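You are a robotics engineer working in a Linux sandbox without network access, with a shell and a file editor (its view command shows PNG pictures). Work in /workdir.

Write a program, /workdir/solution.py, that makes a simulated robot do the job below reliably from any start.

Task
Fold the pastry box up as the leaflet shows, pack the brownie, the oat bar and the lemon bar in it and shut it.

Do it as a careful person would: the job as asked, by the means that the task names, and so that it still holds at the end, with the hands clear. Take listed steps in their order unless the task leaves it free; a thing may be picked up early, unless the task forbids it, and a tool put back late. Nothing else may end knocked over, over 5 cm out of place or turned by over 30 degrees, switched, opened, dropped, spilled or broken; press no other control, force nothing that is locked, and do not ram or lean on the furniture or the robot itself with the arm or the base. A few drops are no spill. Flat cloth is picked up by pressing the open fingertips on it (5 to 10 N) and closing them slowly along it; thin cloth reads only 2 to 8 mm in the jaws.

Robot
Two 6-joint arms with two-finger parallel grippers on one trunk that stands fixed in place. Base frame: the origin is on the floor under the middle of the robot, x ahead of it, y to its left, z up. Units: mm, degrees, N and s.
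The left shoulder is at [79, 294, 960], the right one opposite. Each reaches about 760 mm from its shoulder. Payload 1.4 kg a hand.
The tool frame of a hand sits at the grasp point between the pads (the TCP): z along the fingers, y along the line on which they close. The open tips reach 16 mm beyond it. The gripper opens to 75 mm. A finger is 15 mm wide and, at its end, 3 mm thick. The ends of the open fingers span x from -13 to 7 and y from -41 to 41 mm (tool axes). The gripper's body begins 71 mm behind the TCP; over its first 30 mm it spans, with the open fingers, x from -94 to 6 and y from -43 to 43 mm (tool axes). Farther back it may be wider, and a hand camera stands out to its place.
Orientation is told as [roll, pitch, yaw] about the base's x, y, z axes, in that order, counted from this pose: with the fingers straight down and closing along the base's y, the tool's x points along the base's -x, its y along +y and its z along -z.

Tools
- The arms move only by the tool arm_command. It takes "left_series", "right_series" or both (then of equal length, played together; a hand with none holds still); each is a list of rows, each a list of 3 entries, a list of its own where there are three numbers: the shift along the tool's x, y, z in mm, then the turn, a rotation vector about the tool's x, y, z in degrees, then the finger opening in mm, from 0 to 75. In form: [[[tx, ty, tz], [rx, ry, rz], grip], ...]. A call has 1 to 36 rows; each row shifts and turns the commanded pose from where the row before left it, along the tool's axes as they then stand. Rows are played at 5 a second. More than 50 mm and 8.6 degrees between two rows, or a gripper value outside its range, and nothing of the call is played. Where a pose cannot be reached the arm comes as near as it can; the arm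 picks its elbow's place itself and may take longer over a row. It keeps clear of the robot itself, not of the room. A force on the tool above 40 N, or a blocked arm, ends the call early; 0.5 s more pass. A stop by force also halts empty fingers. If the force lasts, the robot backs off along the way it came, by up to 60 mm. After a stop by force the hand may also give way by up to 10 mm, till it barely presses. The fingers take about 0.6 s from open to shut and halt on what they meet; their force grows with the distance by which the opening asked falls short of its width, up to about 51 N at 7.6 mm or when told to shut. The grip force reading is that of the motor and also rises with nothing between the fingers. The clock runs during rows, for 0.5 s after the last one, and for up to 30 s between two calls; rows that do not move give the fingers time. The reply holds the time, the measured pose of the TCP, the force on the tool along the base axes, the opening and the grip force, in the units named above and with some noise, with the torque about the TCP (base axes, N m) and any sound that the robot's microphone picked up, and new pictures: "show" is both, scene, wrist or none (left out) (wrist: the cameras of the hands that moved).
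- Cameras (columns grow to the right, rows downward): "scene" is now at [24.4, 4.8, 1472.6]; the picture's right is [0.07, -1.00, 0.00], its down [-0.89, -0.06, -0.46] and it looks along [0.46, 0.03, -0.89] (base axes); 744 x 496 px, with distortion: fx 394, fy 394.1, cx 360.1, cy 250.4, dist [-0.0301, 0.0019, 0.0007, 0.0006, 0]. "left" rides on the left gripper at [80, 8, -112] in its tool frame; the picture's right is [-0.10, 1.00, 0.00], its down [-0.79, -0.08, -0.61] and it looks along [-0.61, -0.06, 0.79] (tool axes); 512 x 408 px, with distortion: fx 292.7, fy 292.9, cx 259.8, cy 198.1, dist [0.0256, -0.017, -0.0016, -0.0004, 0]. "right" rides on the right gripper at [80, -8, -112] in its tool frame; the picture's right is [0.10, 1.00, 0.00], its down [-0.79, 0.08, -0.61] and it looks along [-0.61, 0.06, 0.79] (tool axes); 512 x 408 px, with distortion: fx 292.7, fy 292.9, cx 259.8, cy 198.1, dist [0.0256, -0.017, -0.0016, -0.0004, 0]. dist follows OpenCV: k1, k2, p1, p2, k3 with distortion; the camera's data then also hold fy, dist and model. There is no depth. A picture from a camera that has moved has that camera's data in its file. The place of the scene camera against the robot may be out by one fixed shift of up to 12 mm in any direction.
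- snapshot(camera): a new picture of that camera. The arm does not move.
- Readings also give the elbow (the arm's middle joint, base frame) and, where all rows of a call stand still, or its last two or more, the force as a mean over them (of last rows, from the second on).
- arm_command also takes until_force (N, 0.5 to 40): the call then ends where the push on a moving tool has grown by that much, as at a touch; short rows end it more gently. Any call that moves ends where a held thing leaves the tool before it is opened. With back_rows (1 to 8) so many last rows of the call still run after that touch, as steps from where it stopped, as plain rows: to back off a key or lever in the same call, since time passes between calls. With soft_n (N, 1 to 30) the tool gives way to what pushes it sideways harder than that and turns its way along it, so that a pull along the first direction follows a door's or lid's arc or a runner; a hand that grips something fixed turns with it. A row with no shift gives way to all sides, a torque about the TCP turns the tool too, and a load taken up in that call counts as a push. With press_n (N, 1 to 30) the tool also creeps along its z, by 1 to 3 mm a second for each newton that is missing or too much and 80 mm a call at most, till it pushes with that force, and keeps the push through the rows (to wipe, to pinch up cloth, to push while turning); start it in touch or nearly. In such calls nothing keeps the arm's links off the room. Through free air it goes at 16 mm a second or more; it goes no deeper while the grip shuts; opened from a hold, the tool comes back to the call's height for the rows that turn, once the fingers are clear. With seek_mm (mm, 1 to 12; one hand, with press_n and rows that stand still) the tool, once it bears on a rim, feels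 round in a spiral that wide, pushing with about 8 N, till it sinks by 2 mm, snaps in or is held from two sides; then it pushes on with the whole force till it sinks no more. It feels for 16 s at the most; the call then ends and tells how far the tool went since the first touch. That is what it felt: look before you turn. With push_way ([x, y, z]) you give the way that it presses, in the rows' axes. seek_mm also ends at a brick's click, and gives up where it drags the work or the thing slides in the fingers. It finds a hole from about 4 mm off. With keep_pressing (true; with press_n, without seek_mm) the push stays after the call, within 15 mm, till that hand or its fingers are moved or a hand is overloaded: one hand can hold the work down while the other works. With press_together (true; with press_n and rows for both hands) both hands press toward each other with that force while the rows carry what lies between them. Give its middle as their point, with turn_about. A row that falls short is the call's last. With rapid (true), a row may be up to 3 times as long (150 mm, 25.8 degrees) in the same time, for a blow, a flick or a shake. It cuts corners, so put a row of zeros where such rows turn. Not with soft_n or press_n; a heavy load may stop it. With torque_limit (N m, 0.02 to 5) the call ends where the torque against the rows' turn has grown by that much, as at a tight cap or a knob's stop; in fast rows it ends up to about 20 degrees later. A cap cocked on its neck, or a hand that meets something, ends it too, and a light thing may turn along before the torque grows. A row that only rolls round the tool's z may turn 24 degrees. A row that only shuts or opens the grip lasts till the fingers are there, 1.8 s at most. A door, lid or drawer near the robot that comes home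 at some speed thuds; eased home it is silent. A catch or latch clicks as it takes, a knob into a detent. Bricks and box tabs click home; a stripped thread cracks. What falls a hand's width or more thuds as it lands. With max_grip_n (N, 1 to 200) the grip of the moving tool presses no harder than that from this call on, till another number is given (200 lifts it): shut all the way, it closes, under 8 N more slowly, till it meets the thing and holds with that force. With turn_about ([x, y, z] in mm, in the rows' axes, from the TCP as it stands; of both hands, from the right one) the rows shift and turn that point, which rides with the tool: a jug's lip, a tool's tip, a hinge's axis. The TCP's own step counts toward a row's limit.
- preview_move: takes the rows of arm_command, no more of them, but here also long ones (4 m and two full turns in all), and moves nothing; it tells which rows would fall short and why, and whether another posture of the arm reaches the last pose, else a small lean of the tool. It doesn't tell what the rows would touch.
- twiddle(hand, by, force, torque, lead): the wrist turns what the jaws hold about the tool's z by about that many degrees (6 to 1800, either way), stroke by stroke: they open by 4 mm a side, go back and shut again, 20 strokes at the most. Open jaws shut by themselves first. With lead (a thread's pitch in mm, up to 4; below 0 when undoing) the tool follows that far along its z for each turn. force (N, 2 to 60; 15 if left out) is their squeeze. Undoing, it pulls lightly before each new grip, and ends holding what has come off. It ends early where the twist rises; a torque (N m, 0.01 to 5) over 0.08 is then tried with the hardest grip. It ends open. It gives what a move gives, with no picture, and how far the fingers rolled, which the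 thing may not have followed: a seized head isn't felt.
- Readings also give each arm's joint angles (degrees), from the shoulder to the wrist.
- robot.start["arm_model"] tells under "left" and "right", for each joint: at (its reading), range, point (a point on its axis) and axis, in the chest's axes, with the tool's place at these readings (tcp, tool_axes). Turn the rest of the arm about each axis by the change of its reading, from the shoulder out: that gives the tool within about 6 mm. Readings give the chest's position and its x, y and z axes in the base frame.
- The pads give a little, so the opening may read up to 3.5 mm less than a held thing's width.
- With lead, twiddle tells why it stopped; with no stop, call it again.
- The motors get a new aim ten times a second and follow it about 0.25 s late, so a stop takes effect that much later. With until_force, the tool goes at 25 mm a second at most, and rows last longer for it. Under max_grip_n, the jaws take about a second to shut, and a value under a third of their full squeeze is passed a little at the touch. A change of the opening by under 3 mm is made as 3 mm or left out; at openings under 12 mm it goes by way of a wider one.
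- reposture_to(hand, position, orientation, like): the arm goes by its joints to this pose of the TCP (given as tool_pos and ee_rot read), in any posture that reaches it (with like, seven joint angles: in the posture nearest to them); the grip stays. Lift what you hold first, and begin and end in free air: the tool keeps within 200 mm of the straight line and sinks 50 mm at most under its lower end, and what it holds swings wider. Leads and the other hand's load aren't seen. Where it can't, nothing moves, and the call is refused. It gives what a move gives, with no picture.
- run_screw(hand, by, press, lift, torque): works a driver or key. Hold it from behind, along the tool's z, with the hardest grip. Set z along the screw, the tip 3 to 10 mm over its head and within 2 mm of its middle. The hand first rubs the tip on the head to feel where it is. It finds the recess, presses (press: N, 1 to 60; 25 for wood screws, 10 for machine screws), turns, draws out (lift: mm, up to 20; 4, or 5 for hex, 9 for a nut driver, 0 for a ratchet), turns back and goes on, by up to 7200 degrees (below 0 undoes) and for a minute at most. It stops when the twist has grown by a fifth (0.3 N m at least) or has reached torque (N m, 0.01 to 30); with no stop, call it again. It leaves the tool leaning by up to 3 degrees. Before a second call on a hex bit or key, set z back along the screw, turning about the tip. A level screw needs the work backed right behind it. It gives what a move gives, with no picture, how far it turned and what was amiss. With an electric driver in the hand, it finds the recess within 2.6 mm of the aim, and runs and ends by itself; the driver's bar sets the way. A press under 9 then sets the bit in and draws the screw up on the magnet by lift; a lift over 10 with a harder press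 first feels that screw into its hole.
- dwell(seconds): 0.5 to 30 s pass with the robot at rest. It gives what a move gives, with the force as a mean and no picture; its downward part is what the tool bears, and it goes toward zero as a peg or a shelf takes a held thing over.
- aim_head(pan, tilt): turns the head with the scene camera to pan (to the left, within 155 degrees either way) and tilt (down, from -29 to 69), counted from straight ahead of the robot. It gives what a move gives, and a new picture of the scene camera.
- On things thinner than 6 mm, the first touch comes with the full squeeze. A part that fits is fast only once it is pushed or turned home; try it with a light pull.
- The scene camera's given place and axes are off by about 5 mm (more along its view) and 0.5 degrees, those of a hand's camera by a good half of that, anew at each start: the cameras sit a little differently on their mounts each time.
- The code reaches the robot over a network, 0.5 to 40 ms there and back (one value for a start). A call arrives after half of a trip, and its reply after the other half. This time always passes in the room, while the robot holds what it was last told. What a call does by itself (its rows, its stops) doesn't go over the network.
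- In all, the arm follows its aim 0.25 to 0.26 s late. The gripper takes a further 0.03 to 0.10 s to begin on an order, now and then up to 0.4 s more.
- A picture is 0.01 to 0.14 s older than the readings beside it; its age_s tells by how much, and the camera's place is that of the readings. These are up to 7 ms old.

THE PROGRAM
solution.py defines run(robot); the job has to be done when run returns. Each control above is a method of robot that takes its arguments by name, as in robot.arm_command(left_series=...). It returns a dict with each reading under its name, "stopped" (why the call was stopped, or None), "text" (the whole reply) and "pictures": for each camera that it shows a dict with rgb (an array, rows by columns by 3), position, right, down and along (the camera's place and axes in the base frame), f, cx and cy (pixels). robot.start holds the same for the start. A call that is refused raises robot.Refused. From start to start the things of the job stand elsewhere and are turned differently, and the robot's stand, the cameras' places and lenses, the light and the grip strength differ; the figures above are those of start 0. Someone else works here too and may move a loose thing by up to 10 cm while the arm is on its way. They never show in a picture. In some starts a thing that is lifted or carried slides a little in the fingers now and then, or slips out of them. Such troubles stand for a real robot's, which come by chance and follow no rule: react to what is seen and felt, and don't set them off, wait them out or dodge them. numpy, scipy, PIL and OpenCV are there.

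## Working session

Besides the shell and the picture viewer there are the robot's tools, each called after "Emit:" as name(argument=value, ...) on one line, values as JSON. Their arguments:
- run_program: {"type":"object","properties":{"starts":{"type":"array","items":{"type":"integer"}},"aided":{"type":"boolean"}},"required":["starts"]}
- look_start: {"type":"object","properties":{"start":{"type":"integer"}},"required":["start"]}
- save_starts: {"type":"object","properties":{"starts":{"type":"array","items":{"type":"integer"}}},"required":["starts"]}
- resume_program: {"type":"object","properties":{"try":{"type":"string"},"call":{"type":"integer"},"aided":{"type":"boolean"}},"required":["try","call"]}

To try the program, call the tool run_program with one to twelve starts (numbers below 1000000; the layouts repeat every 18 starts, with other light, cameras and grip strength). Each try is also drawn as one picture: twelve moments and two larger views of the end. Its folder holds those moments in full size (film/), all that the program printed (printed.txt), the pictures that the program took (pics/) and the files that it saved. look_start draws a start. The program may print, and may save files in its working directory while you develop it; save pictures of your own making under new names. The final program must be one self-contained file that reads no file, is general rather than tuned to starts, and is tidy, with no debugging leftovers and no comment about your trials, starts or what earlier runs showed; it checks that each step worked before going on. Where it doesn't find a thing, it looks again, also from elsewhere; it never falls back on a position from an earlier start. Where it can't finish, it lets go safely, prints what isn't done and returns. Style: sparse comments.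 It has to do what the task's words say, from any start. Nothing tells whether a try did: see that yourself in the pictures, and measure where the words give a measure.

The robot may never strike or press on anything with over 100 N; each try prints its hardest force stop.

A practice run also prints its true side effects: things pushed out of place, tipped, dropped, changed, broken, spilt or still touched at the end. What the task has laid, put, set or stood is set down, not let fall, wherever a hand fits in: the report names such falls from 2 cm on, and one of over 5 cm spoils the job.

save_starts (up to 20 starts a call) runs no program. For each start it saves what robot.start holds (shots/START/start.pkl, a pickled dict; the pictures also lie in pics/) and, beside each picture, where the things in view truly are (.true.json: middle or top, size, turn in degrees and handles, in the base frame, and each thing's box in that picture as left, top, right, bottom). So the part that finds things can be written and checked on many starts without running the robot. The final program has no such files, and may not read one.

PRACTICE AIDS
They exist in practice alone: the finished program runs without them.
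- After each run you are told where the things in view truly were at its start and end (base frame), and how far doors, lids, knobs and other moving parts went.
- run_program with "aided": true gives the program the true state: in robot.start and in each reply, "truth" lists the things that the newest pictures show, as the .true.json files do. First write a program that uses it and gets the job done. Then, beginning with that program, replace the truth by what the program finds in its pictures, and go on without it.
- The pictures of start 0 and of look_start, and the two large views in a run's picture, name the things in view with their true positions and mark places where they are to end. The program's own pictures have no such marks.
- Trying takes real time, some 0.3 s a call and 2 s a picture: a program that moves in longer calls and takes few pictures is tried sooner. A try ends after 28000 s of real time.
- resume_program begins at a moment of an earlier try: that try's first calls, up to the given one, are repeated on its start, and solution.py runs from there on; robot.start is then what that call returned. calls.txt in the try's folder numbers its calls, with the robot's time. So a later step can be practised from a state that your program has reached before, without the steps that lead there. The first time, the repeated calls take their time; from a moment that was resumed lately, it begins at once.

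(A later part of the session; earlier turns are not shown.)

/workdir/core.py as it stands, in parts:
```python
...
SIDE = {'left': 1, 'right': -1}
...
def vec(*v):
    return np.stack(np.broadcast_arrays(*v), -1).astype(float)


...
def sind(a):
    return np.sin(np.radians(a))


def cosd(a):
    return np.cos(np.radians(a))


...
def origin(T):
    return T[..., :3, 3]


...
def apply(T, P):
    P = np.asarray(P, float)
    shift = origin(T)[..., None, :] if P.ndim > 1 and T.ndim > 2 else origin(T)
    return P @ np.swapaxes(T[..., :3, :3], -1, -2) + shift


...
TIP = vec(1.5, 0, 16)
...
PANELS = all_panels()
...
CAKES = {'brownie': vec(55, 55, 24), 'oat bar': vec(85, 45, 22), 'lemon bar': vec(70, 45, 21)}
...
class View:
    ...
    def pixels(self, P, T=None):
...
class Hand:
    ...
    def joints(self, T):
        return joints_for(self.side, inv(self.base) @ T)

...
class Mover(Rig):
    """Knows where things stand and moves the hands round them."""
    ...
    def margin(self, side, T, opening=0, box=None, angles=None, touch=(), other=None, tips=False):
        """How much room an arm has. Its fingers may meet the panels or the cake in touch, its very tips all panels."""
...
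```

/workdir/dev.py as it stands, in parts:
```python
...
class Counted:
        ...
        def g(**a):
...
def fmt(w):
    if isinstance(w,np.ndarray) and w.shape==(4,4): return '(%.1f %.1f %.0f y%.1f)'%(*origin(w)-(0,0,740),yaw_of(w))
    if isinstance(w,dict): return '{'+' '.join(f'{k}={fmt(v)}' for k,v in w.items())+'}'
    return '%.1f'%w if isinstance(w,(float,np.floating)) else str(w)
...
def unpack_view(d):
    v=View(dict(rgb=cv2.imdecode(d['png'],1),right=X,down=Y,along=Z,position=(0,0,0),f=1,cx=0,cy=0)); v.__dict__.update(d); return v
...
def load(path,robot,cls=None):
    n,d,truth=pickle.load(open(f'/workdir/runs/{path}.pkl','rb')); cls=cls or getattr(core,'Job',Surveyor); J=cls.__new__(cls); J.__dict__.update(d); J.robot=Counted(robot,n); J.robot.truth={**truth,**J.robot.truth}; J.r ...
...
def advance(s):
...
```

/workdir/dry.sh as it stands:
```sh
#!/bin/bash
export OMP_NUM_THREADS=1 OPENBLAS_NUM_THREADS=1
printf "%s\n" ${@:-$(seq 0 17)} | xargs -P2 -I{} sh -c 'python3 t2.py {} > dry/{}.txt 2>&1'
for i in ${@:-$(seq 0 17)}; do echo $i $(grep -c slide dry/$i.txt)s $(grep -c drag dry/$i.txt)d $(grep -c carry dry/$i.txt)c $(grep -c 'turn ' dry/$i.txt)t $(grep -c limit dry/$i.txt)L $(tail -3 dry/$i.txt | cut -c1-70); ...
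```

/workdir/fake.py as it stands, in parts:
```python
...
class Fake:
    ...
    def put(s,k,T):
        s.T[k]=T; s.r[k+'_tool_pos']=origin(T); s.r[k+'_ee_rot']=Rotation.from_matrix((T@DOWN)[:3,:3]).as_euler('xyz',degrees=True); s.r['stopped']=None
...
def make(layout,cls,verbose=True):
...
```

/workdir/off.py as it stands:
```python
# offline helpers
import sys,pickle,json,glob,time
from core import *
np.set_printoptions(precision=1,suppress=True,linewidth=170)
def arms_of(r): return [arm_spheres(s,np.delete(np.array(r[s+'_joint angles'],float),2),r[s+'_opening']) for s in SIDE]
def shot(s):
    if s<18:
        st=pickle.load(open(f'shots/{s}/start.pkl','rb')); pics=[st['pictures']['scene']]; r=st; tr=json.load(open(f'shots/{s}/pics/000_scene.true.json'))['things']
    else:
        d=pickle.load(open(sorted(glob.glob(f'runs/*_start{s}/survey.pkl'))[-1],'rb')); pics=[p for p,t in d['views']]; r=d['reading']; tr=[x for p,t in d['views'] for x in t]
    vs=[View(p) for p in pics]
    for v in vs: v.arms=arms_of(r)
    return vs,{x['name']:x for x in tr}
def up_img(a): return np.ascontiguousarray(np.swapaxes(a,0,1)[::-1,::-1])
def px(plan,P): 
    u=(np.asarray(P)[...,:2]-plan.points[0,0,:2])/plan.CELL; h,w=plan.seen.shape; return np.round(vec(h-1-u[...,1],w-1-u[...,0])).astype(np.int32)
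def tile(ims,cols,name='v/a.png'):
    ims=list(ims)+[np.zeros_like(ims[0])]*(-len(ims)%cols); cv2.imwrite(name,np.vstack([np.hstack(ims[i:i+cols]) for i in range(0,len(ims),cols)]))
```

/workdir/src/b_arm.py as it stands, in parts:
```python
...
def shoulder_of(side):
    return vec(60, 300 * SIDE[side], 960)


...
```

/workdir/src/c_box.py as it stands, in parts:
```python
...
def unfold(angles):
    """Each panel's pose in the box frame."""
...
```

```bash
cd /workdir; cat /tmp/bash_jobs.1000/6b668f57a995/stdout /tmp/bash_jobs.1000/6b668f57a995/stderr
```

```text
0 5s 2d 5c 0t 0L Close lid left [ 0. -1. -48.] 24.5 DONE time 153 calls 540 rows 4783
1 6s 2d 5c 0t 0L Close lid left [ 0. -1. -24.] 24.6 DONE time 158 calls 543 rows 4862
2 1s 0d 1c 0t 0L Ear near front ear right [ 1. -24. 147. 14.] 10.7 FAILED the right hand cannot reach that far time 16 calls 195 rows 1559
3 2s 6d 4c 0t 0L carry lemon bar right (418.1 -305.9 0 y-51.4) (389.5 -77.6 3 y8.4) [ FAILED cannot reach the oat bar time 152 calls 518 rows 4670
4 2s 0d 2c 0t 0L place 0 3 25.0 1308 (380.4 -102.8 0 y18.4) FAILED found no place to fold the flap time 49 calls 368 rows 3163
5 4s 2d 9c 0t 0L Close lid left [ 40. -1. -48.] 24.7 DONE time 138 calls 581 rows 5238
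6 5s 3d 9c 0t 0L Close lid left [ 40. -1. -48.] 10.8 DONE time 163 calls 622 rows 5760
7 3s 1d 4c 0t 0L Close lid left [ 0. -1. -24.] 24.6 DONE time 89 calls 519 rows 4489
8 3s 6d 8c 0t 0L Close lid left [ 40. -1. -24.] 25.0 DONE time 196 calls 579 rows 5162
9 0s 0d 1c 0t 0L carry brownie right (555.0 -131.0 0 y-48.0) (343.9 -319.0 0 y-53.2) FAILED cannot reach the oat bar time 14 calls 27 rows 252
10 2s 3d 11c 0t 0L Close lid left [ 40. -1. -24.] 25.0 DONE time 104 calls 543 rows 4763
11 5s 0d 2c 0t 0L slide 5 (398.4 84.8 0 y82.6) 5.7 FAILED found no free way time 79 calls 334 rows 2822
12 3s 2d 5c 0t 0L Close lid left [ 0. -1. -48.] 24.5 DONE time 111 calls 497 rows 4423
13 4s 2d 30c 1t 0L carry brownie right (652.1 -62.7 0 y-44.7) (652.1 -62.7 0 y-44.7) [0 carry brownie right (652.1 -62.7 0 y-44.7) (652.1 -62.7 0 y-44.7) [0 time 217 calls 711 rows 5667
14 3s 3d 6c 0t 0L Close lid left [ 40. -1. -24.] 25.0 DONE time 134 calls 542 rows 4982
15 3s 1d 3c 0t 0L Close lid left [-40. -1. -24.] 25.0 DONE time 42 calls 478 rows 4202
16 2s 0d 1c 0t 0L Ear far front ear left [ -1. -12. 90. 0.] 16.3 FAILED found no free way time 42 calls 208 rows 1783
17 3s 5d 9c 0t 0L Close lid left [ 40. -1. -24.] 24.7 DONE time 162 calls 573 rows 5051

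real	18m14.597s
user	31m4.218s
sys	2m6.798s
```

```bash
cd /workdir && for i in 2 3 4 9 11 16; do echo == $i; tail -n 9 dry/$i.txt | cut -c1-140; done; echo == 13; grep -n "carry\|turn \|place" dry/13.txt | head -24 | cut -c1-140; cat mklay.py; cat t5.py
```

```text
== 2
  slide 15 (352.6 224.8 0 y78.0) 12.5
  Pinch near side left [ 0.  1. 58.] 15.5
  Fold near side left [  0.   1. -24.] 11.4
  Pinch inner left [-10.  -1.  58.] 15.2
  Pinch inner left [-10.  -1.  58.] 15.2
  Ear far front ear left [ -1. -24.  90.   0.] 15.2
  Ear near front ear right [  1. -24. 147.  14.] 10.7
FAILED the right hand cannot reach that far
time 16 calls 195 rows 1559
== 3
  place 3 3 24.7 46 (343.5 -47.1 0 y8.4)
  drag right 34 34 (343.5 -47.1 0 y8.4)
  Seat front wall right [ 0. 90.  0.] 25.0
  Raise back wall left [ 40.  -1. -24.] 24.7
  Seat front wall right [ 0. 90.  0.] 25.0
  carry brownie left (48.3 504.3 0 y158.6) (299.2 -78.9 3 y8.4) [-11.    0.    4.5] 0.0
  carry lemon bar right (418.1 -305.9 0 y-51.4) (389.5 -77.6 3 y8.4) [0.5 0.  4.5] 33.0
FAILED cannot reach the oat bar
time 152 calls 518 rows 4670
== 4
  Lock inner wall right [45.  1. 22.] 25.0
  Seat front wall right [ 0. 90.  0.] 25.0
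  Raise back wall left [ 0. -1.  0.] 9.1
  Wing near wing left [ 12.   0. 160.] 9.1
  Wing far wing left [ 12.   0. 160.] 21.5
  Seat front wall right [ 0. 90.  0.] 25.0
  place 0 3 25.0 1308 (380.4 -102.8 0 y18.4)
FAILED found no place to fold the flap
time 49 calls 368 rows 3163
== 9
layout 9 (325.0 56.0 0 y44.0)
  Pinch near side left [-60.   1.  58.] 5.7
  place 3 18 19.4 7 (349.3 -105.1 0 y84.6)
  carry brownie right (555.0 -131.0 0 y-48.0) (343.9 -319.0 0 y-53.2) [0.5 0.  4.5] 33.0
FAILED cannot reach the oat bar
time 14 calls 27 rows 252
== 11
  slide 45 (412.8 76.0 0 y42.3) 4.3
  slide 18 (382.8 68.5 0 y22.9) 15.0
  Ear far back ear left [ -1.   0. 152.   0.] 25.0
  Ear near back ear left [ 1.  0. 70.  0.] 23.9
  place 1 10 25.0 60 (398.4 84.8 0 y82.6)
  slide 45 (397.1 83.4 0 y77.6) 7.9
  slide 5 (398.4 84.8 0 y82.6) 5.7
FAILED found no free way
time 79 calls 334 rows 2822
== 16
  carry brownie left (652.0 145.0 0 y91.0) (128.5 611.9 0 y-135.5) [-0.  -0.5  4.5] 33.0
  slide 45 (384.6 198.5 0 y65.7) 12.5
  slide 8 (361.9 210.6 0 y71.0) 12.5
  Fold near side left [  0.   1. -24.] 11.4
  Pinch inner left [-10.  -1.  58.] 16.3
  Pinch inner left [-10.  -1.  58.] 16.3
  Ear far front ear left [ -1. -12.  90.   0.] 16.3
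FAILED found no free way
time 42 calls 208 rows 1783
== 13
6:  place 4 16 10.3 1 (357.9 191.3 0 y63.3)
15:  place 6 11 12.9 2 (375.1 38.6 0 y12.5)
16:  carry oat bar right (534.0 -65.0 0 y26.0) (585.1 -232.7 0 y-44.7) [0.5 0.  4.5] 33.0
21:  place 4 10 17.4 4 (334.5 -2.5 0 y22.4)
27:  place 3 6 16.3 6 (424.9 -27.8 0 y28.4)
33:  place 4 4 17.1 6 (366.4 3.7 0 y-6.7)
39:  carry lemon bar left (611.0 -128.0 0 y114.0) (550.6 -131.1 0 y105.3) [25. -0.  9.] 55.0
40:  carry lemon bar right (550.6 -131.1 0 y105.3) (402.8 -37.8 3 y-6.7) [-6.8  0.   4.5] 12.0
41:  carry oat bar right (585.1 -232.7 0 y-44.7) (399.8 49.0 3 y-6.7) [3.3 0.  4.5] 41.0
42:  turn brownie right (712.0 -9.0 0 y-95.0) (716.5 3.2 0 y-35.0) 8.9
43:  carry brownie left (716.5 3.2 0 y-35.0) (652.1 -62.7 0 y-44.7) [-17.5   0.    9. ] 55.0
44:  carry brownie right (652.1 -62.7 0 y-44.7) (652.1 -62.7 0 y-44.7) [0.  3.3 4.5] 41.0
45:  carry brownie right (652.1 -62.7 0 y-44.7) (652.1 -62.7 0 y-44.7) [0.  3.3 4.5] 41.0
46:  carry brownie right (652.1 -62.7 0 y-44.7) (652.1 -62.7 0 y-44.7) [0.  3.3 4.5] 41.0
47:  carry brownie right (652.1 -62.7 0 y-44.7) (652.1 -62.7 0 y-44.7) [0.  3.3 4.5] 41.0
48:  carry brownie right (652.1 -62.7 0 y-44.7) (652.1 -62.7 0 y-44.7) [0.  3.3 4.5] 41.0
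49:  carry brownie right (652.1 -62.7 0 y-44.7) (652.1 -62.7 0 y-44.7) [0.  3.3 4.5] 41.0
50:  carry brownie right (652.1 -62.7 0 y-44.7) (652.1 -62.7 0 y-44.7) [0.  3.3 4.5] 41.0
51:  carry brownie right (652.1 -62.7 0 y-44.7) (652.1 -62.7 0 y-44.7) [0.  3.3 4.5] 41.0
52:  carry brownie right (652.1 -62.7 0 y-44.7) (652.1 -62.7 0 y-44.7) [0.  3.3 4.5] 41.0
53:  carry brownie right (652.1 -62.7 0 y-44.7) (652.1 -62.7 0 y-44.7) [0.  3.3 4.5] 41.0
54:  carry brownie right (652.1 -62.7 0 y-44.7) (652.1 -62.7 0 y-44.7) [0.  3.3 4.5] 41.0
55:  carry brownie right (652.1 -62.7 0 y-44.7) (652.1 -62.7 0 y-44.7) [0.  3.3 4.5] 41.0
56:  carry brownie right (652.1 -62.7 0 y-44.7) (652.1 -62.7 0 y-44.7) [0.  3.3 4.5] 41.0
from off import *
L={}
for s in range(18):
    vs,tr=shot(s); b=tr['pastry box']; box=on_table(*b['centre'][:2],b['yaw'])
    if s in (1,2,6): vs,_=shot(s+18)
    plan=Plan(vs); table,grey=find_table(plan,box); leaf=find_leaflet(plan,origin(vs[0].T),table,grey)
    for f in glob.glob(f'shots/{s}/pics/*.true.json'): tr.update({x['name']:x for x in json.load(open(f))['things']})
    tr.update(_ if s in (1,2,6) else {})
    lt=tr.get('box leaflet')
    cakes={k:on_table(*tr[k]['centre'][:2],tr[k]['yaw']) for k in CAKES if k in tr}
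    L[s]=dict(box=box,table=table,leaflet=leaf,cakes=cakes); I=inv(table)
    f=lambda T:'(%4.0f %3.0f %4.0f)'%(*origin(I@T)[:2],yaw_of(I@T))
    print(s,'table(%.0f %.0f %.0f)'%(*origin(table)[:2],yaw_of(table)),'box',f(box),'leaf',f(leaf),lt and f(on_table(*lt['centre'][:2],lt['yaw'])),*[k[0]+f(T) for k,T in cakes.items()])
pickle.dump(L,open('layouts.pkl','wb'))
from fake import *
first,last=map(int,sys.argv[1].split('-'))
for lay in map(int,sys.argv[2:]):
    J=make(lay,Job); J.cakes={}; rng=np.random.default_rng(1); X0=rng.uniform((280,-220,-35),(560,240,85),(6000,3)); print('layout',lay); steps=remaining({})
    J.angles=steps[first-1].after if first else {}
    B=on_table(*X0.T); ok=J.box_margin(B)>0; x,B=X0[ok][:500],B[ok][:500]; M=[]
    for st in steps[first:last+1]:
        t=time.time(); r=[J.rate(st,B[i:i+50]) for i in range(0,len(B),50)]; m,c,side,o,h=(np.concatenate(a) for a in zip(*r)); M.append(m); g=m>8
        print('  %-5s %-15s %3d'%(type(st).__name__,st.name,g.sum()),g.any() and (np.percentile(x[g],[5,50,95],axis=0).T.round().astype(int).tolist()),g.any() and np.median(st.options[o[g]],0),m.max().round(),round(time.time()-t,1))
    m=np.array(M).min(0); print('   all',(m>8).sum(),m.max().round(),x[m.argmax()].round())
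```

```bash
cd /workdir && for i in 10 5; do grep "carry\|turn \|place" dry/$i.txt | sed -E 's/ 0 y/ y/g; s/\[.*\]//' | cut -c1-100; echo; done; python3 - <<'E'
from dev import *
L=pickle.load(open('layouts.pkl','rb'))
ims=[]
for k in range(18):
    l=L[k]; im=np.full((330,300,3),255,np.uint8)
    def px(P): return np.round(np.c_[(750-P[:,1])/4.5,(1000-P[:,0])/3.8*0.844+30]).astype(np.int32)
    def poly(P,c,t=1): cv2.polylines(im,[px(P)],True,c,t) if t>0 else cv2.fillPoly(im,[px(P)],c)
    poly(apply(l['table'],vec((-550,550,550,-550),(0,0,700,700),0)),(120,120,120)); poly(apply(l['table'],vec((-550,550),(470,470),0)),(200,200,200))
    poly(vec((-100,169,169,-100),(382,382,-382,-382),0),(0,0,0))
    poly(apply(l['leaflet'],vec((-210,210,210,-210),(0,0,170,170),0)),(255,0,0))
    for n,T in unfold({}).items(): poly(apply(l['box']@T,PANELS[n].outline),(40,110,170))
    for (n,T),c in zip(sorted(l['cakes'].items()),((30,40,90),(0,200,230),(60,150,60))): poly(apply(T,vec((-.5,.5,.5,-.5),(-.5,-.5,.5,.5),0)*CAKES[n]),c,-1)
    for s in SIDE: a=np.arange(0,360,6); poly(shoulder_of(s)+690*vec(cosd(a),sind(a),0),(220,170,220))
    cv2.putText(im,str(k),(5,20),0,.6,(0,0,255),2); ims.append(im)
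cv2.imwrite('v/a.png',np.vstack([np.hstack(ims[i:i+6]) for i in (0,6,12)]))
E
```

```text
  place 6 16 11.4 4 (360.5 63.3 y44.8)
  carry brownie right (430.0 -159.0 y54.0) (472.1 -261.3 y163.7)  0.0
  place 7 11 10.1 1 (357.9 -39.9 y8.7)
  carry brownie right (472.1 -261.3 y163.7) (488.7 -278.7 y133.7)  33.0
  carry brownie right (488.7 -278.7 y133.7) (488.7 -278.7 y133.7)  33.0
  carry brownie right (488.7 -278.7 y133.7) (488.7 -278.7 y133.7)  33.0
  carry brownie right (488.7 -278.7 y133.7) (488.7 -278.7 y133.7)  33.0
  carry brownie right (488.7 -278.7 y133.7) (488.7 -278.7 y133.7)  33.0
  carry brownie right (488.7 -278.7 y133.7) (488.7 -278.7 y133.7)  33.0
  place 6 10 10.1 2 (357.9 -39.9 y8.7)
  place 1 5 25.0 47 (448.5 110.1 y47.1)
  place 2 4 15.2 3 (341.8 -74.6 y-20.0)
  place 3 3 25.0 59 (357.9 -39.9 y8.7)
  carry brownie right (488.7 -278.7 y133.7) (410.7 -65.0 3 y-171.3)  33.0
  carry oat bar right (571.0 -197.0 y179.0) (378.1 12.6 3 y-171.3)  41.0
  carry lemon bar right (646.0 17.0 y26.0) (596.0 -43.5 y43.7)  44.0
  carry lemon bar right (596.0 -43.5 y43.7) (327.6 -77.9 3 y98.7)  33.0

  place 4 16 14.3 1 (350.8 156.1 y84.2)
  place 6 12 20.9 3 (386.4 -40.6 y48.1)
  carry oat bar left (440.0 -74.0 y-170.0) (319.2 391.8 y164.2)  24.0
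  carry brownie right (517.0 -143.0 y51.0) (599.3 -206.2 y-45.8)  33.0
  carry lemon bar right (626.0 72.0 y83.0) (233.6 342.0 y134.2)  50.0
  place 4 10 18.7 9 (328.9 15.4 y23.5)
  carry lemon bar left (233.6 342.0 y134.2) (99.8 479.7 y-165.8)  0.0
  carry oat bar left (319.2 391.8 y164.2) (202.1 512.2 y-165.8)  12.0
  place 3 6 16.5 10 (451.1 55.2 y37.4)
  place 4 4 14.2 4 (331.4 35.7 y-5.7)
  carry lemon bar left (99.8 479.7 y-165.8) (368.5 -5.1 3 y174.3)  12.0
  carry oat bar left (202.1 512.2 y-165.8) (368.7 72.5 3 y174.3)  12.0
  carry brownie right (599.3 -206.2 y-45.8) (548.1 -222.5 y-15.8)  33.0
  carry brownie right (548.1 -222.5 y-15.8) (288.7 14.8 3 y-95.7)  0.0
```

View /workdir/v/a.png

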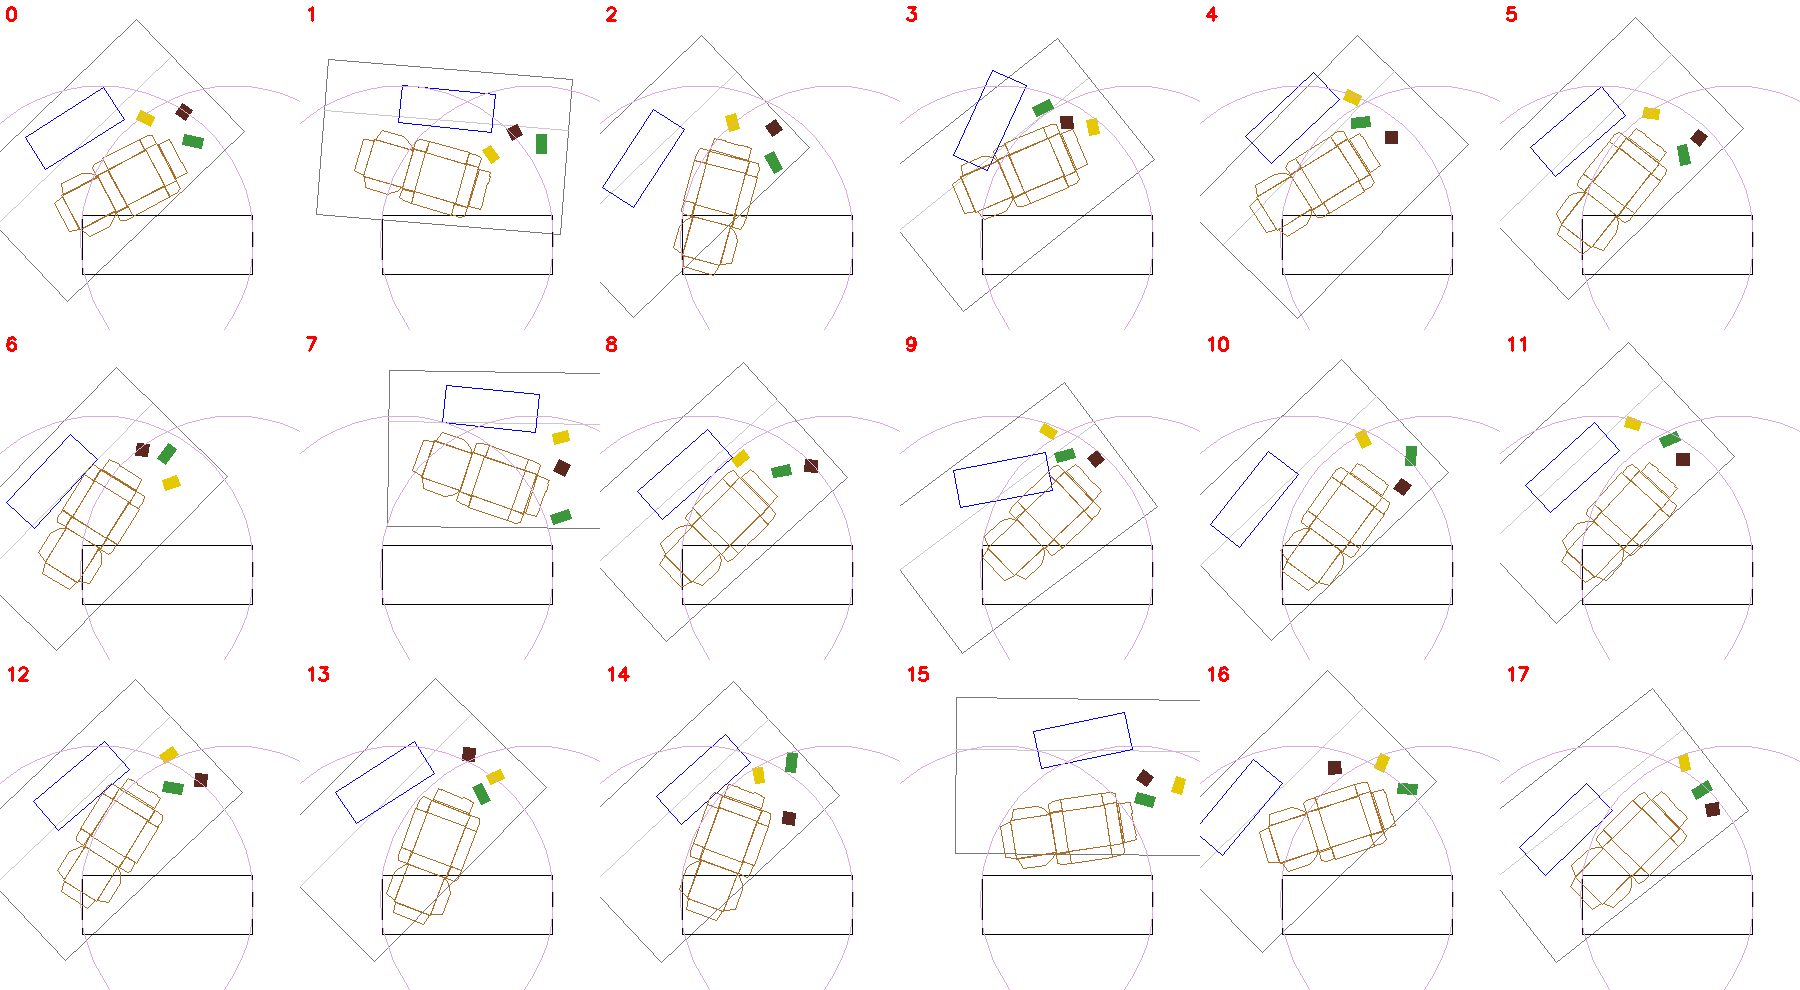

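```bash
cd /workdir && cat > t1.py <<'E'
from dev import *
import glob
class R: start={'truth':[]}; Refused=Exception
L=pickle.load(open('layouts.pkl','rb'))
for run in sorted(glob.glob('runs/08[5-9]*')+glob.glob('runs/090*')):
    cks=sorted(glob.glob(run+'/ck*.pkl'))
    if not cks or int(cks[0][-8:-4])>90: continue
    n,d,_=pickle.load(open(cks[0],'rb')); k=int(run.split('start')[1])%18
    print(run[5:],k,fmt(d['table']),fmt(L[k]['table']),fmt(d['leaflet']),fmt(L[k]['leaflet']),len(d['cakes']))
    L[k]['table'],L[k]['leaflet']=d['table'],d['leaflet']
pickle.dump(L,open('layouts.pkl','wb'))
E
python3 t1.py | sed 's/ 0 y/ y/g'; cat > t2.py <<'E'
from fake import *
import traceback
for lay in map(int,sys.argv[1:]):
    J=make(lay,Job); t=time.time(); print('layout',lay,fmt(J.box)); n=0
    for i in range(60):
        try:
            pickle.dump((J.box,J.angles,J.cakes,J.packed,J.robot.T,{k:h.grip for k,h in J.hands.items()}),open('dry/%d_%d.pkl'%(lay,i),'wb'))
            if not J.advance(): print('DONE'); break
            J.setbacks=0
        except Failed as e:
            print('FAILED',i,e,[f.name for f in traceback.extract_tb(e.__traceback__)][2:]); n+=1; J.setbacks+=1; J.busy={}; J.load=None
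            if n>3: break
    print('time',round(time.time()-t),'calls',J.robot.n,'rows',J.robot.rows)
E
cat >> fake.py <<'E'
def state(lay,i,verbose=True):
    J=make(lay,Job,verbose); J.box,J.angles,J.cakes,J.packed,T,g=pickle.load(open('/workdir/dry/%d_%d.pkl'%(lay,i),'rb'))
    for k in SIDE: J.robot.put(k,T[k]); J.hands[k].command=T[k]; J.hands[k].grip=g[k]; J.robot.r[k+'_opening']=g[k]
    J.reading=dict(J.robot.r); return J
E
sed -i 's/\$(tail -3/$(grep -c FAILED dry\/$i.txt)F $(tail -2/' dry.sh; time ./dry.sh 2 16 4 11; grep FAILED dry/{2,16,4,11}.txt
```

```text
085_start0 0 (177.0 52.4 y-46.2) (162.1 50.0 y-46.1) (520.6 397.1 y-46.4) (486.7 370.0 y-57.4) 3
085_start3 3 (202.1 79.6 y-46.0) (75.9 35.1 y-51.4) (476.2 418.6 y-45.4) (559.2 270.1 y-24.5) 3
088_start0 0 (177.3 52.7 y-46.3) (177.0 52.4 y-46.2) (520.0 397.2 y-46.4) (520.6 397.1 y-46.4) 3
088_start3 3 (201.6 80.9 y-45.9) (202.1 79.6 y-46.0) (476.3 418.6 y-45.4) (476.2 418.6 y-45.4) 3
088_start4 4 (215.2 61.4 y-44.8) (95.8 -71.8 y-44.4) (456.0 372.9 y-43.3) (543.9 277.0 y-46.7) 2
088_start9 9 (165.7 11.2 y-41.8) (12.1 32.3 y-53.2) (504.8 301.0 y-35.1) (376.5 272.2 y-78.9) 3
089_start0 0 (171.1 33.6 y-44.1) (177.3 52.7 y-46.3) (520.6 397.2 y-46.4) (520.0 397.2 y-46.4) 3
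089_start3 3 (203.9 75.6 y-45.2) (201.6 80.9 y-45.9) (476.6 418.6 y-45.3) (476.3 418.6 y-45.4) 2
089_start5 5 (192.1 21.5 y-43.9) (173.6 49.4 y-45.8) (488.9 348.8 y-48.9) (481.4 344.7 y-49.2) 3
089_start9 9 (165.8 13.2 y-42.0) (165.7 11.2 y-41.8) (505.1 301.1 y-35.2) (504.8 301.0 y-35.1) 3
090_start16 16 (206.6 80.3 y-45.6) (203.7 80.2 y-45.5) (527.4 432.8 y-41.8) (419.1 515.1 y-39.7) 3
090_start18 0 (181.0 59.7 y-47.5) (171.1 33.6 y-44.1) (522.7 396.8 y-46.3) (520.6 397.2 y-46.4) 3
090_start21 3 (202.0 80.1 y-45.9) (203.9 75.6 y-45.2) (471.0 423.1 y-45.2) (476.6 418.6 y-45.3) 3
090_start23 5 (180.8 47.2 y-45.7) (192.1 21.5 y-43.9) (487.7 346.7 y-48.8) (488.9 348.8 y-48.9) 3
090_start25 7 (255.0 -83.0 y-90.0) (247.8 -193.3 y-90.6) (718.5 -88.6 y-99.2) (698.3 -96.8 y-96.1) 3
090_start27 9 (166.8 13.7 y-42.6) (165.8 13.2 y-42.0) (485.6 296.9 y-40.8) (505.1 301.1 y-35.2) 3
2 1s 0d 1c 0t 0L 4F FAILED 13 the right hand cannot reach that far ['advance', 'perform', time 18 calls 222 rows 1844
16 5s 2d 6c 0t 6L 1F DONE time 93 calls 563 rows 5196
4 4s 2d 5c 0t 0L 4F FAILED 34 cannot reach the lemon bar ['advance', 'pack', 'park', 'turn time 146 calls 511 rows 4527
11 8s 2d 6c 1t 0L 1F DONE time 193 calls 599 rows 5456
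dry/2.txt:FAILED 10 the right hand cannot reach that far ['advance', 'perform', 'do', 'go', 'play', 'as_read']
dry/2.txt:FAILED 11 the right hand cannot reach that far ['advance', 'perform', 'do', 'go', 'play', 'as_read']
dry/2.txt:FAILED 12 the right hand cannot reach that far ['advance', 'perform', 'do', 'go', 'play', 'as_read']
dry/2.txt:FAILED 13 the right hand cannot reach that far ['advance', 'perform', 'do', 'go', 'play', 'as_read']
dry/16.txt:FAILED 9 found no free way ['advance', 'perform', 'observe', 'clear_view', 'stand_aside', 'fly', 'find_way']
dry/4.txt:FAILED 9 found no free way ['advance', 'perform', 'observe', 'clear_view', 'stand_aside', 'fly', 'find_way']
dry/4.txt:FAILED 32 cannot reach the lemon bar ['advance', 'pack', 'park', 'turn_cake']
dry/4.txt:FAILED 33 cannot reach the lemon bar ['advance', 'pack', 'park', 'turn_cake']
dry/4.txt:FAILED 34 cannot reach the lemon bar ['advance', 'pack', 'park', 'turn_cake']
dry/11.txt:FAILED 16 found no free way ['advance', 'place_for', 'slide', 'press', 'approach', 'approach', 'fly', 'find_way']
real	4m47.327s
user	6m53.641s
sys	0m32.819s
```

```bash
cd /workdir && grep -B2 -A3 "limit" dry/16.txt | head -14 | cut -c1-120; cat > t1.py <<'E'
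from fake import *
fw=Mover.find_way
def f(s,start,goal,margin,*a,**k):
    try: return fw(s,start,goal,margin,*a,**k)
    except Failed:
        t=np.linspace(0,1,12)[:,None]; print('NOWAY',start,goal,'\n',margin(start+t*(goal-start)))
        for side in SIDE: print(side,s.hands[side].joints(s.hands[side].aim),apply(s.hands[side].aim,TIP),s.hands[side].grip)
        raise
Mover.find_way=f
for lay,i in ((16,9),(4,9),(11,16)):
    J=state(lay,i)
    try: J.advance()
    except Failed as e: print(e)
E
python3 t1.py | cut -c1-150
```

```text
  Seat front wall left [  0. -90.   0.] 25.0
  Raise back wall left [  0.  -1. -48.] 17.1
   !! limit right -0.1 [33.3 69.6 29.9 80.4 89.1 31.1]
   !! limit right -1.2 [33.5 70.2 28.8 80.8 89.5 31.5]
   !! limit right -2.4 [33.6 70.8 27.6 81.2 89.8 32. ]
   !! limit right -2.4 [33.6 70.8 27.6 81.2 89.8 32. ]
   !! limit right -2.4 [33.6 70.8 27.6 81.2 89.8 32. ]
   !! limit right -1.3 [33.6 70.6 28.7 80.3 89.8 32. ]
  Seat front wall left [  0. -90.   0.] 25.0
  carry oat bar right (565.2 -173.3 0 y74.4) (444.6 43.6 3 y1.6) [-6.8  0.   4.5] 12.0
  carry brownie left (98.7 612.6 0 y-165.6) (360.5 115.1 3 y-178.4) [11.  -0.   4.5] 0.0
  Ear far front ear left [ -1. -12.  90.   0.] 16.3
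NOWAY [65.7 50.3 84.7 23.  89.7  0.2] [ 69.7 -12.1 124.5  42.9  89.5  -0.1] 
 [-19.8  -8.9  20.4  22.9  26.2  32.   44.1  60.9  62.9  56.7  43.5  40.9]
left [  9.2  42.5  80.4  51.5  78.5 -58.9] [494.4 231.8 813.8] 24.0
right [65.7 50.3 84.7 23.  89.7  0.2] [263.3 150.5 746.5] 0.0
found no free way
  Ear far front ear left [ -1. -12.  90.   0.] 14.5
NOWAY [65.7 50.3 84.7 23.  89.7  0.2] [ 69.7 -12.1 124.5  42.9  89.5  -0.1] 
 [-19.8  -8.9  20.4  22.9  26.2  32.   44.1  60.9  62.9  56.7  43.5  40.9]
left [  9.2  42.5  80.4  51.5  78.5 -58.9] [494.4 231.8 813.8] 24.0
right [65.7 50.3 84.7 23.  89.7  0.2] [263.3 150.5 746.5] 0.0
found no free way
  place 1 10 25.0 60 (398.4 84.8 0 y82.6)
  slide 45 (397.1 83.4 0 y77.6) 7.9
  slide 5 (398.4 84.8 0 y82.6) 5.7
NOWAY [29.9 12.6 99.  68.9 89.9 -0.1] [60.1 51.5 76.3 52.5 89.6  0. ] 
 [ 51.1  55.6  60.1  60.2  34.8  11.6  -7.5 -19.6 -23.8 -17.1  -1.8 -10.1]
left [21.4 63.  62.4 42.7 89.7  0.1] [525.3 117.8 730.5] 0.0
right [29.9 12.6 99.  68.9 89.9 -0.1] [ 302.5 -160.   930. ] 0.0
found no free way
```

```bash
cd /workdir && cat cv.py; cat > t1.py <<'E'
from dev import *
import glob
ims=[]
for f in ['090_start27/close_0632','090_start27/close_0636']+[g[5:-4] for g in sorted(glob.glob('runs/090_start16/close*'))][:4]:
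    d=pickle.load(open('runs/'+f+'.pkl','rb')); v=unpack_view(d['view']); im=v.rgb[...,::-1].copy(); n=d['name']
    for T,c in ((d['near'],(255,0,0)),(d['found'],(0,255,0))):
        for z in (0,1): cv2.polylines(im,[np.round(v.pixels(apply(T,vec((-.5,.5,.5,-.5),(-.5,-.5,.5,.5),z)*CAKES[n]))).astype(np.int32)],True,c,1)
    ims.append(im[::-1,::-1] if 0 else im); print(f,n,fmt(d['found']),d['truth'] and (d['truth']['centre'],d['truth']['yaw']),origin(v.T)[2]-740)
cv2.imwrite('v/a.png',np.vstack([np.hstack(ims[:3]),np.hstack(ims[3:6])]))
E
python3 t1.py
```

```text
from dev import *
import glob,json
ims=[]
EDG=[(a,b) for a in range(8) for b in range(a) if bin(a^b).count('1')==1]
def draw(v,T,n,r,k,like=False,g=None):
    im=v.rgb[...,::-1].copy()
    if like: im=(likeness(shade_of(v.colour)-g,n,True)[...,None]*np.ones(3)*255).astype(np.uint8)
    u=v.pixels(origin(T)+10*Z).astype(int); im=np.pad(im,((300,300),(300,300),(0,0)))[u[1]+300-r:u[1]+300+r,u[0]+300-r:u[0]+300+r]
    im=cv2.resize(im,(k,k),interpolation=cv2.INTER_CUBIC)
    c=((v.pixels(apply(T,combinations((-.5,.5),(-.5,.5),(0,1))*CAKES[n]))-u+r+.5)*k/2/r).astype(int)
    for a,b in EDG: cv2.line(im,tuple(c[a]),tuple(c[b]),(0,255,0),1)
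    return im
if __name__=='__main__':
  for f in sorted(glob.glob(sys.argv[1]+'/close_*.pkl')+glob.glob(sys.argv[1]+'/still_*.pkl'),key=lambda f:(os.path.dirname(f),f[-8:])):
    d=pickle.load(open(f,'rb')); v=unpack_view(d['view']); n=d['name']; g=Carrier.table_shade(None,v,origin(d['near']))
    t=time.time(); T,a,b=fit_cake(v,n,g,d['near'],(8,8,25),lambda P:np.zeros(len(P),bool))
    print(f[5:],n,fmt(d['near']),'->',fmt(T),'%.2f %.2f'%(a,b),'old',fmt(d.get('found')),d.get('truth') and (d['truth']['centre'][:2],d['truth']['yaw']),'%.1fs'%(time.time()-t))
    ims+=[np.vstack([draw(v,T,n,90,190),draw(v,T,n,90,190,True,g)])]
  ims+=[0*ims[0]]*(-len(ims)%8)
  cv2.imwrite('v/a.png',np.vstack([np.hstack(ims[i:i+8]) for i in range(0,len(ims),8)]))
090_start27/close_0632 lemon bar (686.0 78.1 0 y56.1) ([681.0, 84.0, 750.0], 59.0) 68.78237005523738
090_start27/close_0636 lemon bar (714.9 71.9 0 y-90.0) ([709.0, 74.0, 750.0], 90.0) 49.00788014517184
090_start16/close_0190 brownie (657.6 144.8 0 y-0.5) ([652.0, 145.0, 752.0], 91.0) 107.95225359902679
090_start16/close_0192 brownie (665.4 146.2 0 y0.5) ([652.0, 145.0, 752.0], 91.0) 87.22631551424456
090_start16/close_0197 brownie (671.7 149.5 0 y13.5) ([652.0, 145.0, 752.0], 91.0) 103.70068415117214
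090_start16/close_0199 brownie (675.7 147.6 0 y3.8) ([652.0, 145.0, 752.0], 91.0) 85.28647708756364
```

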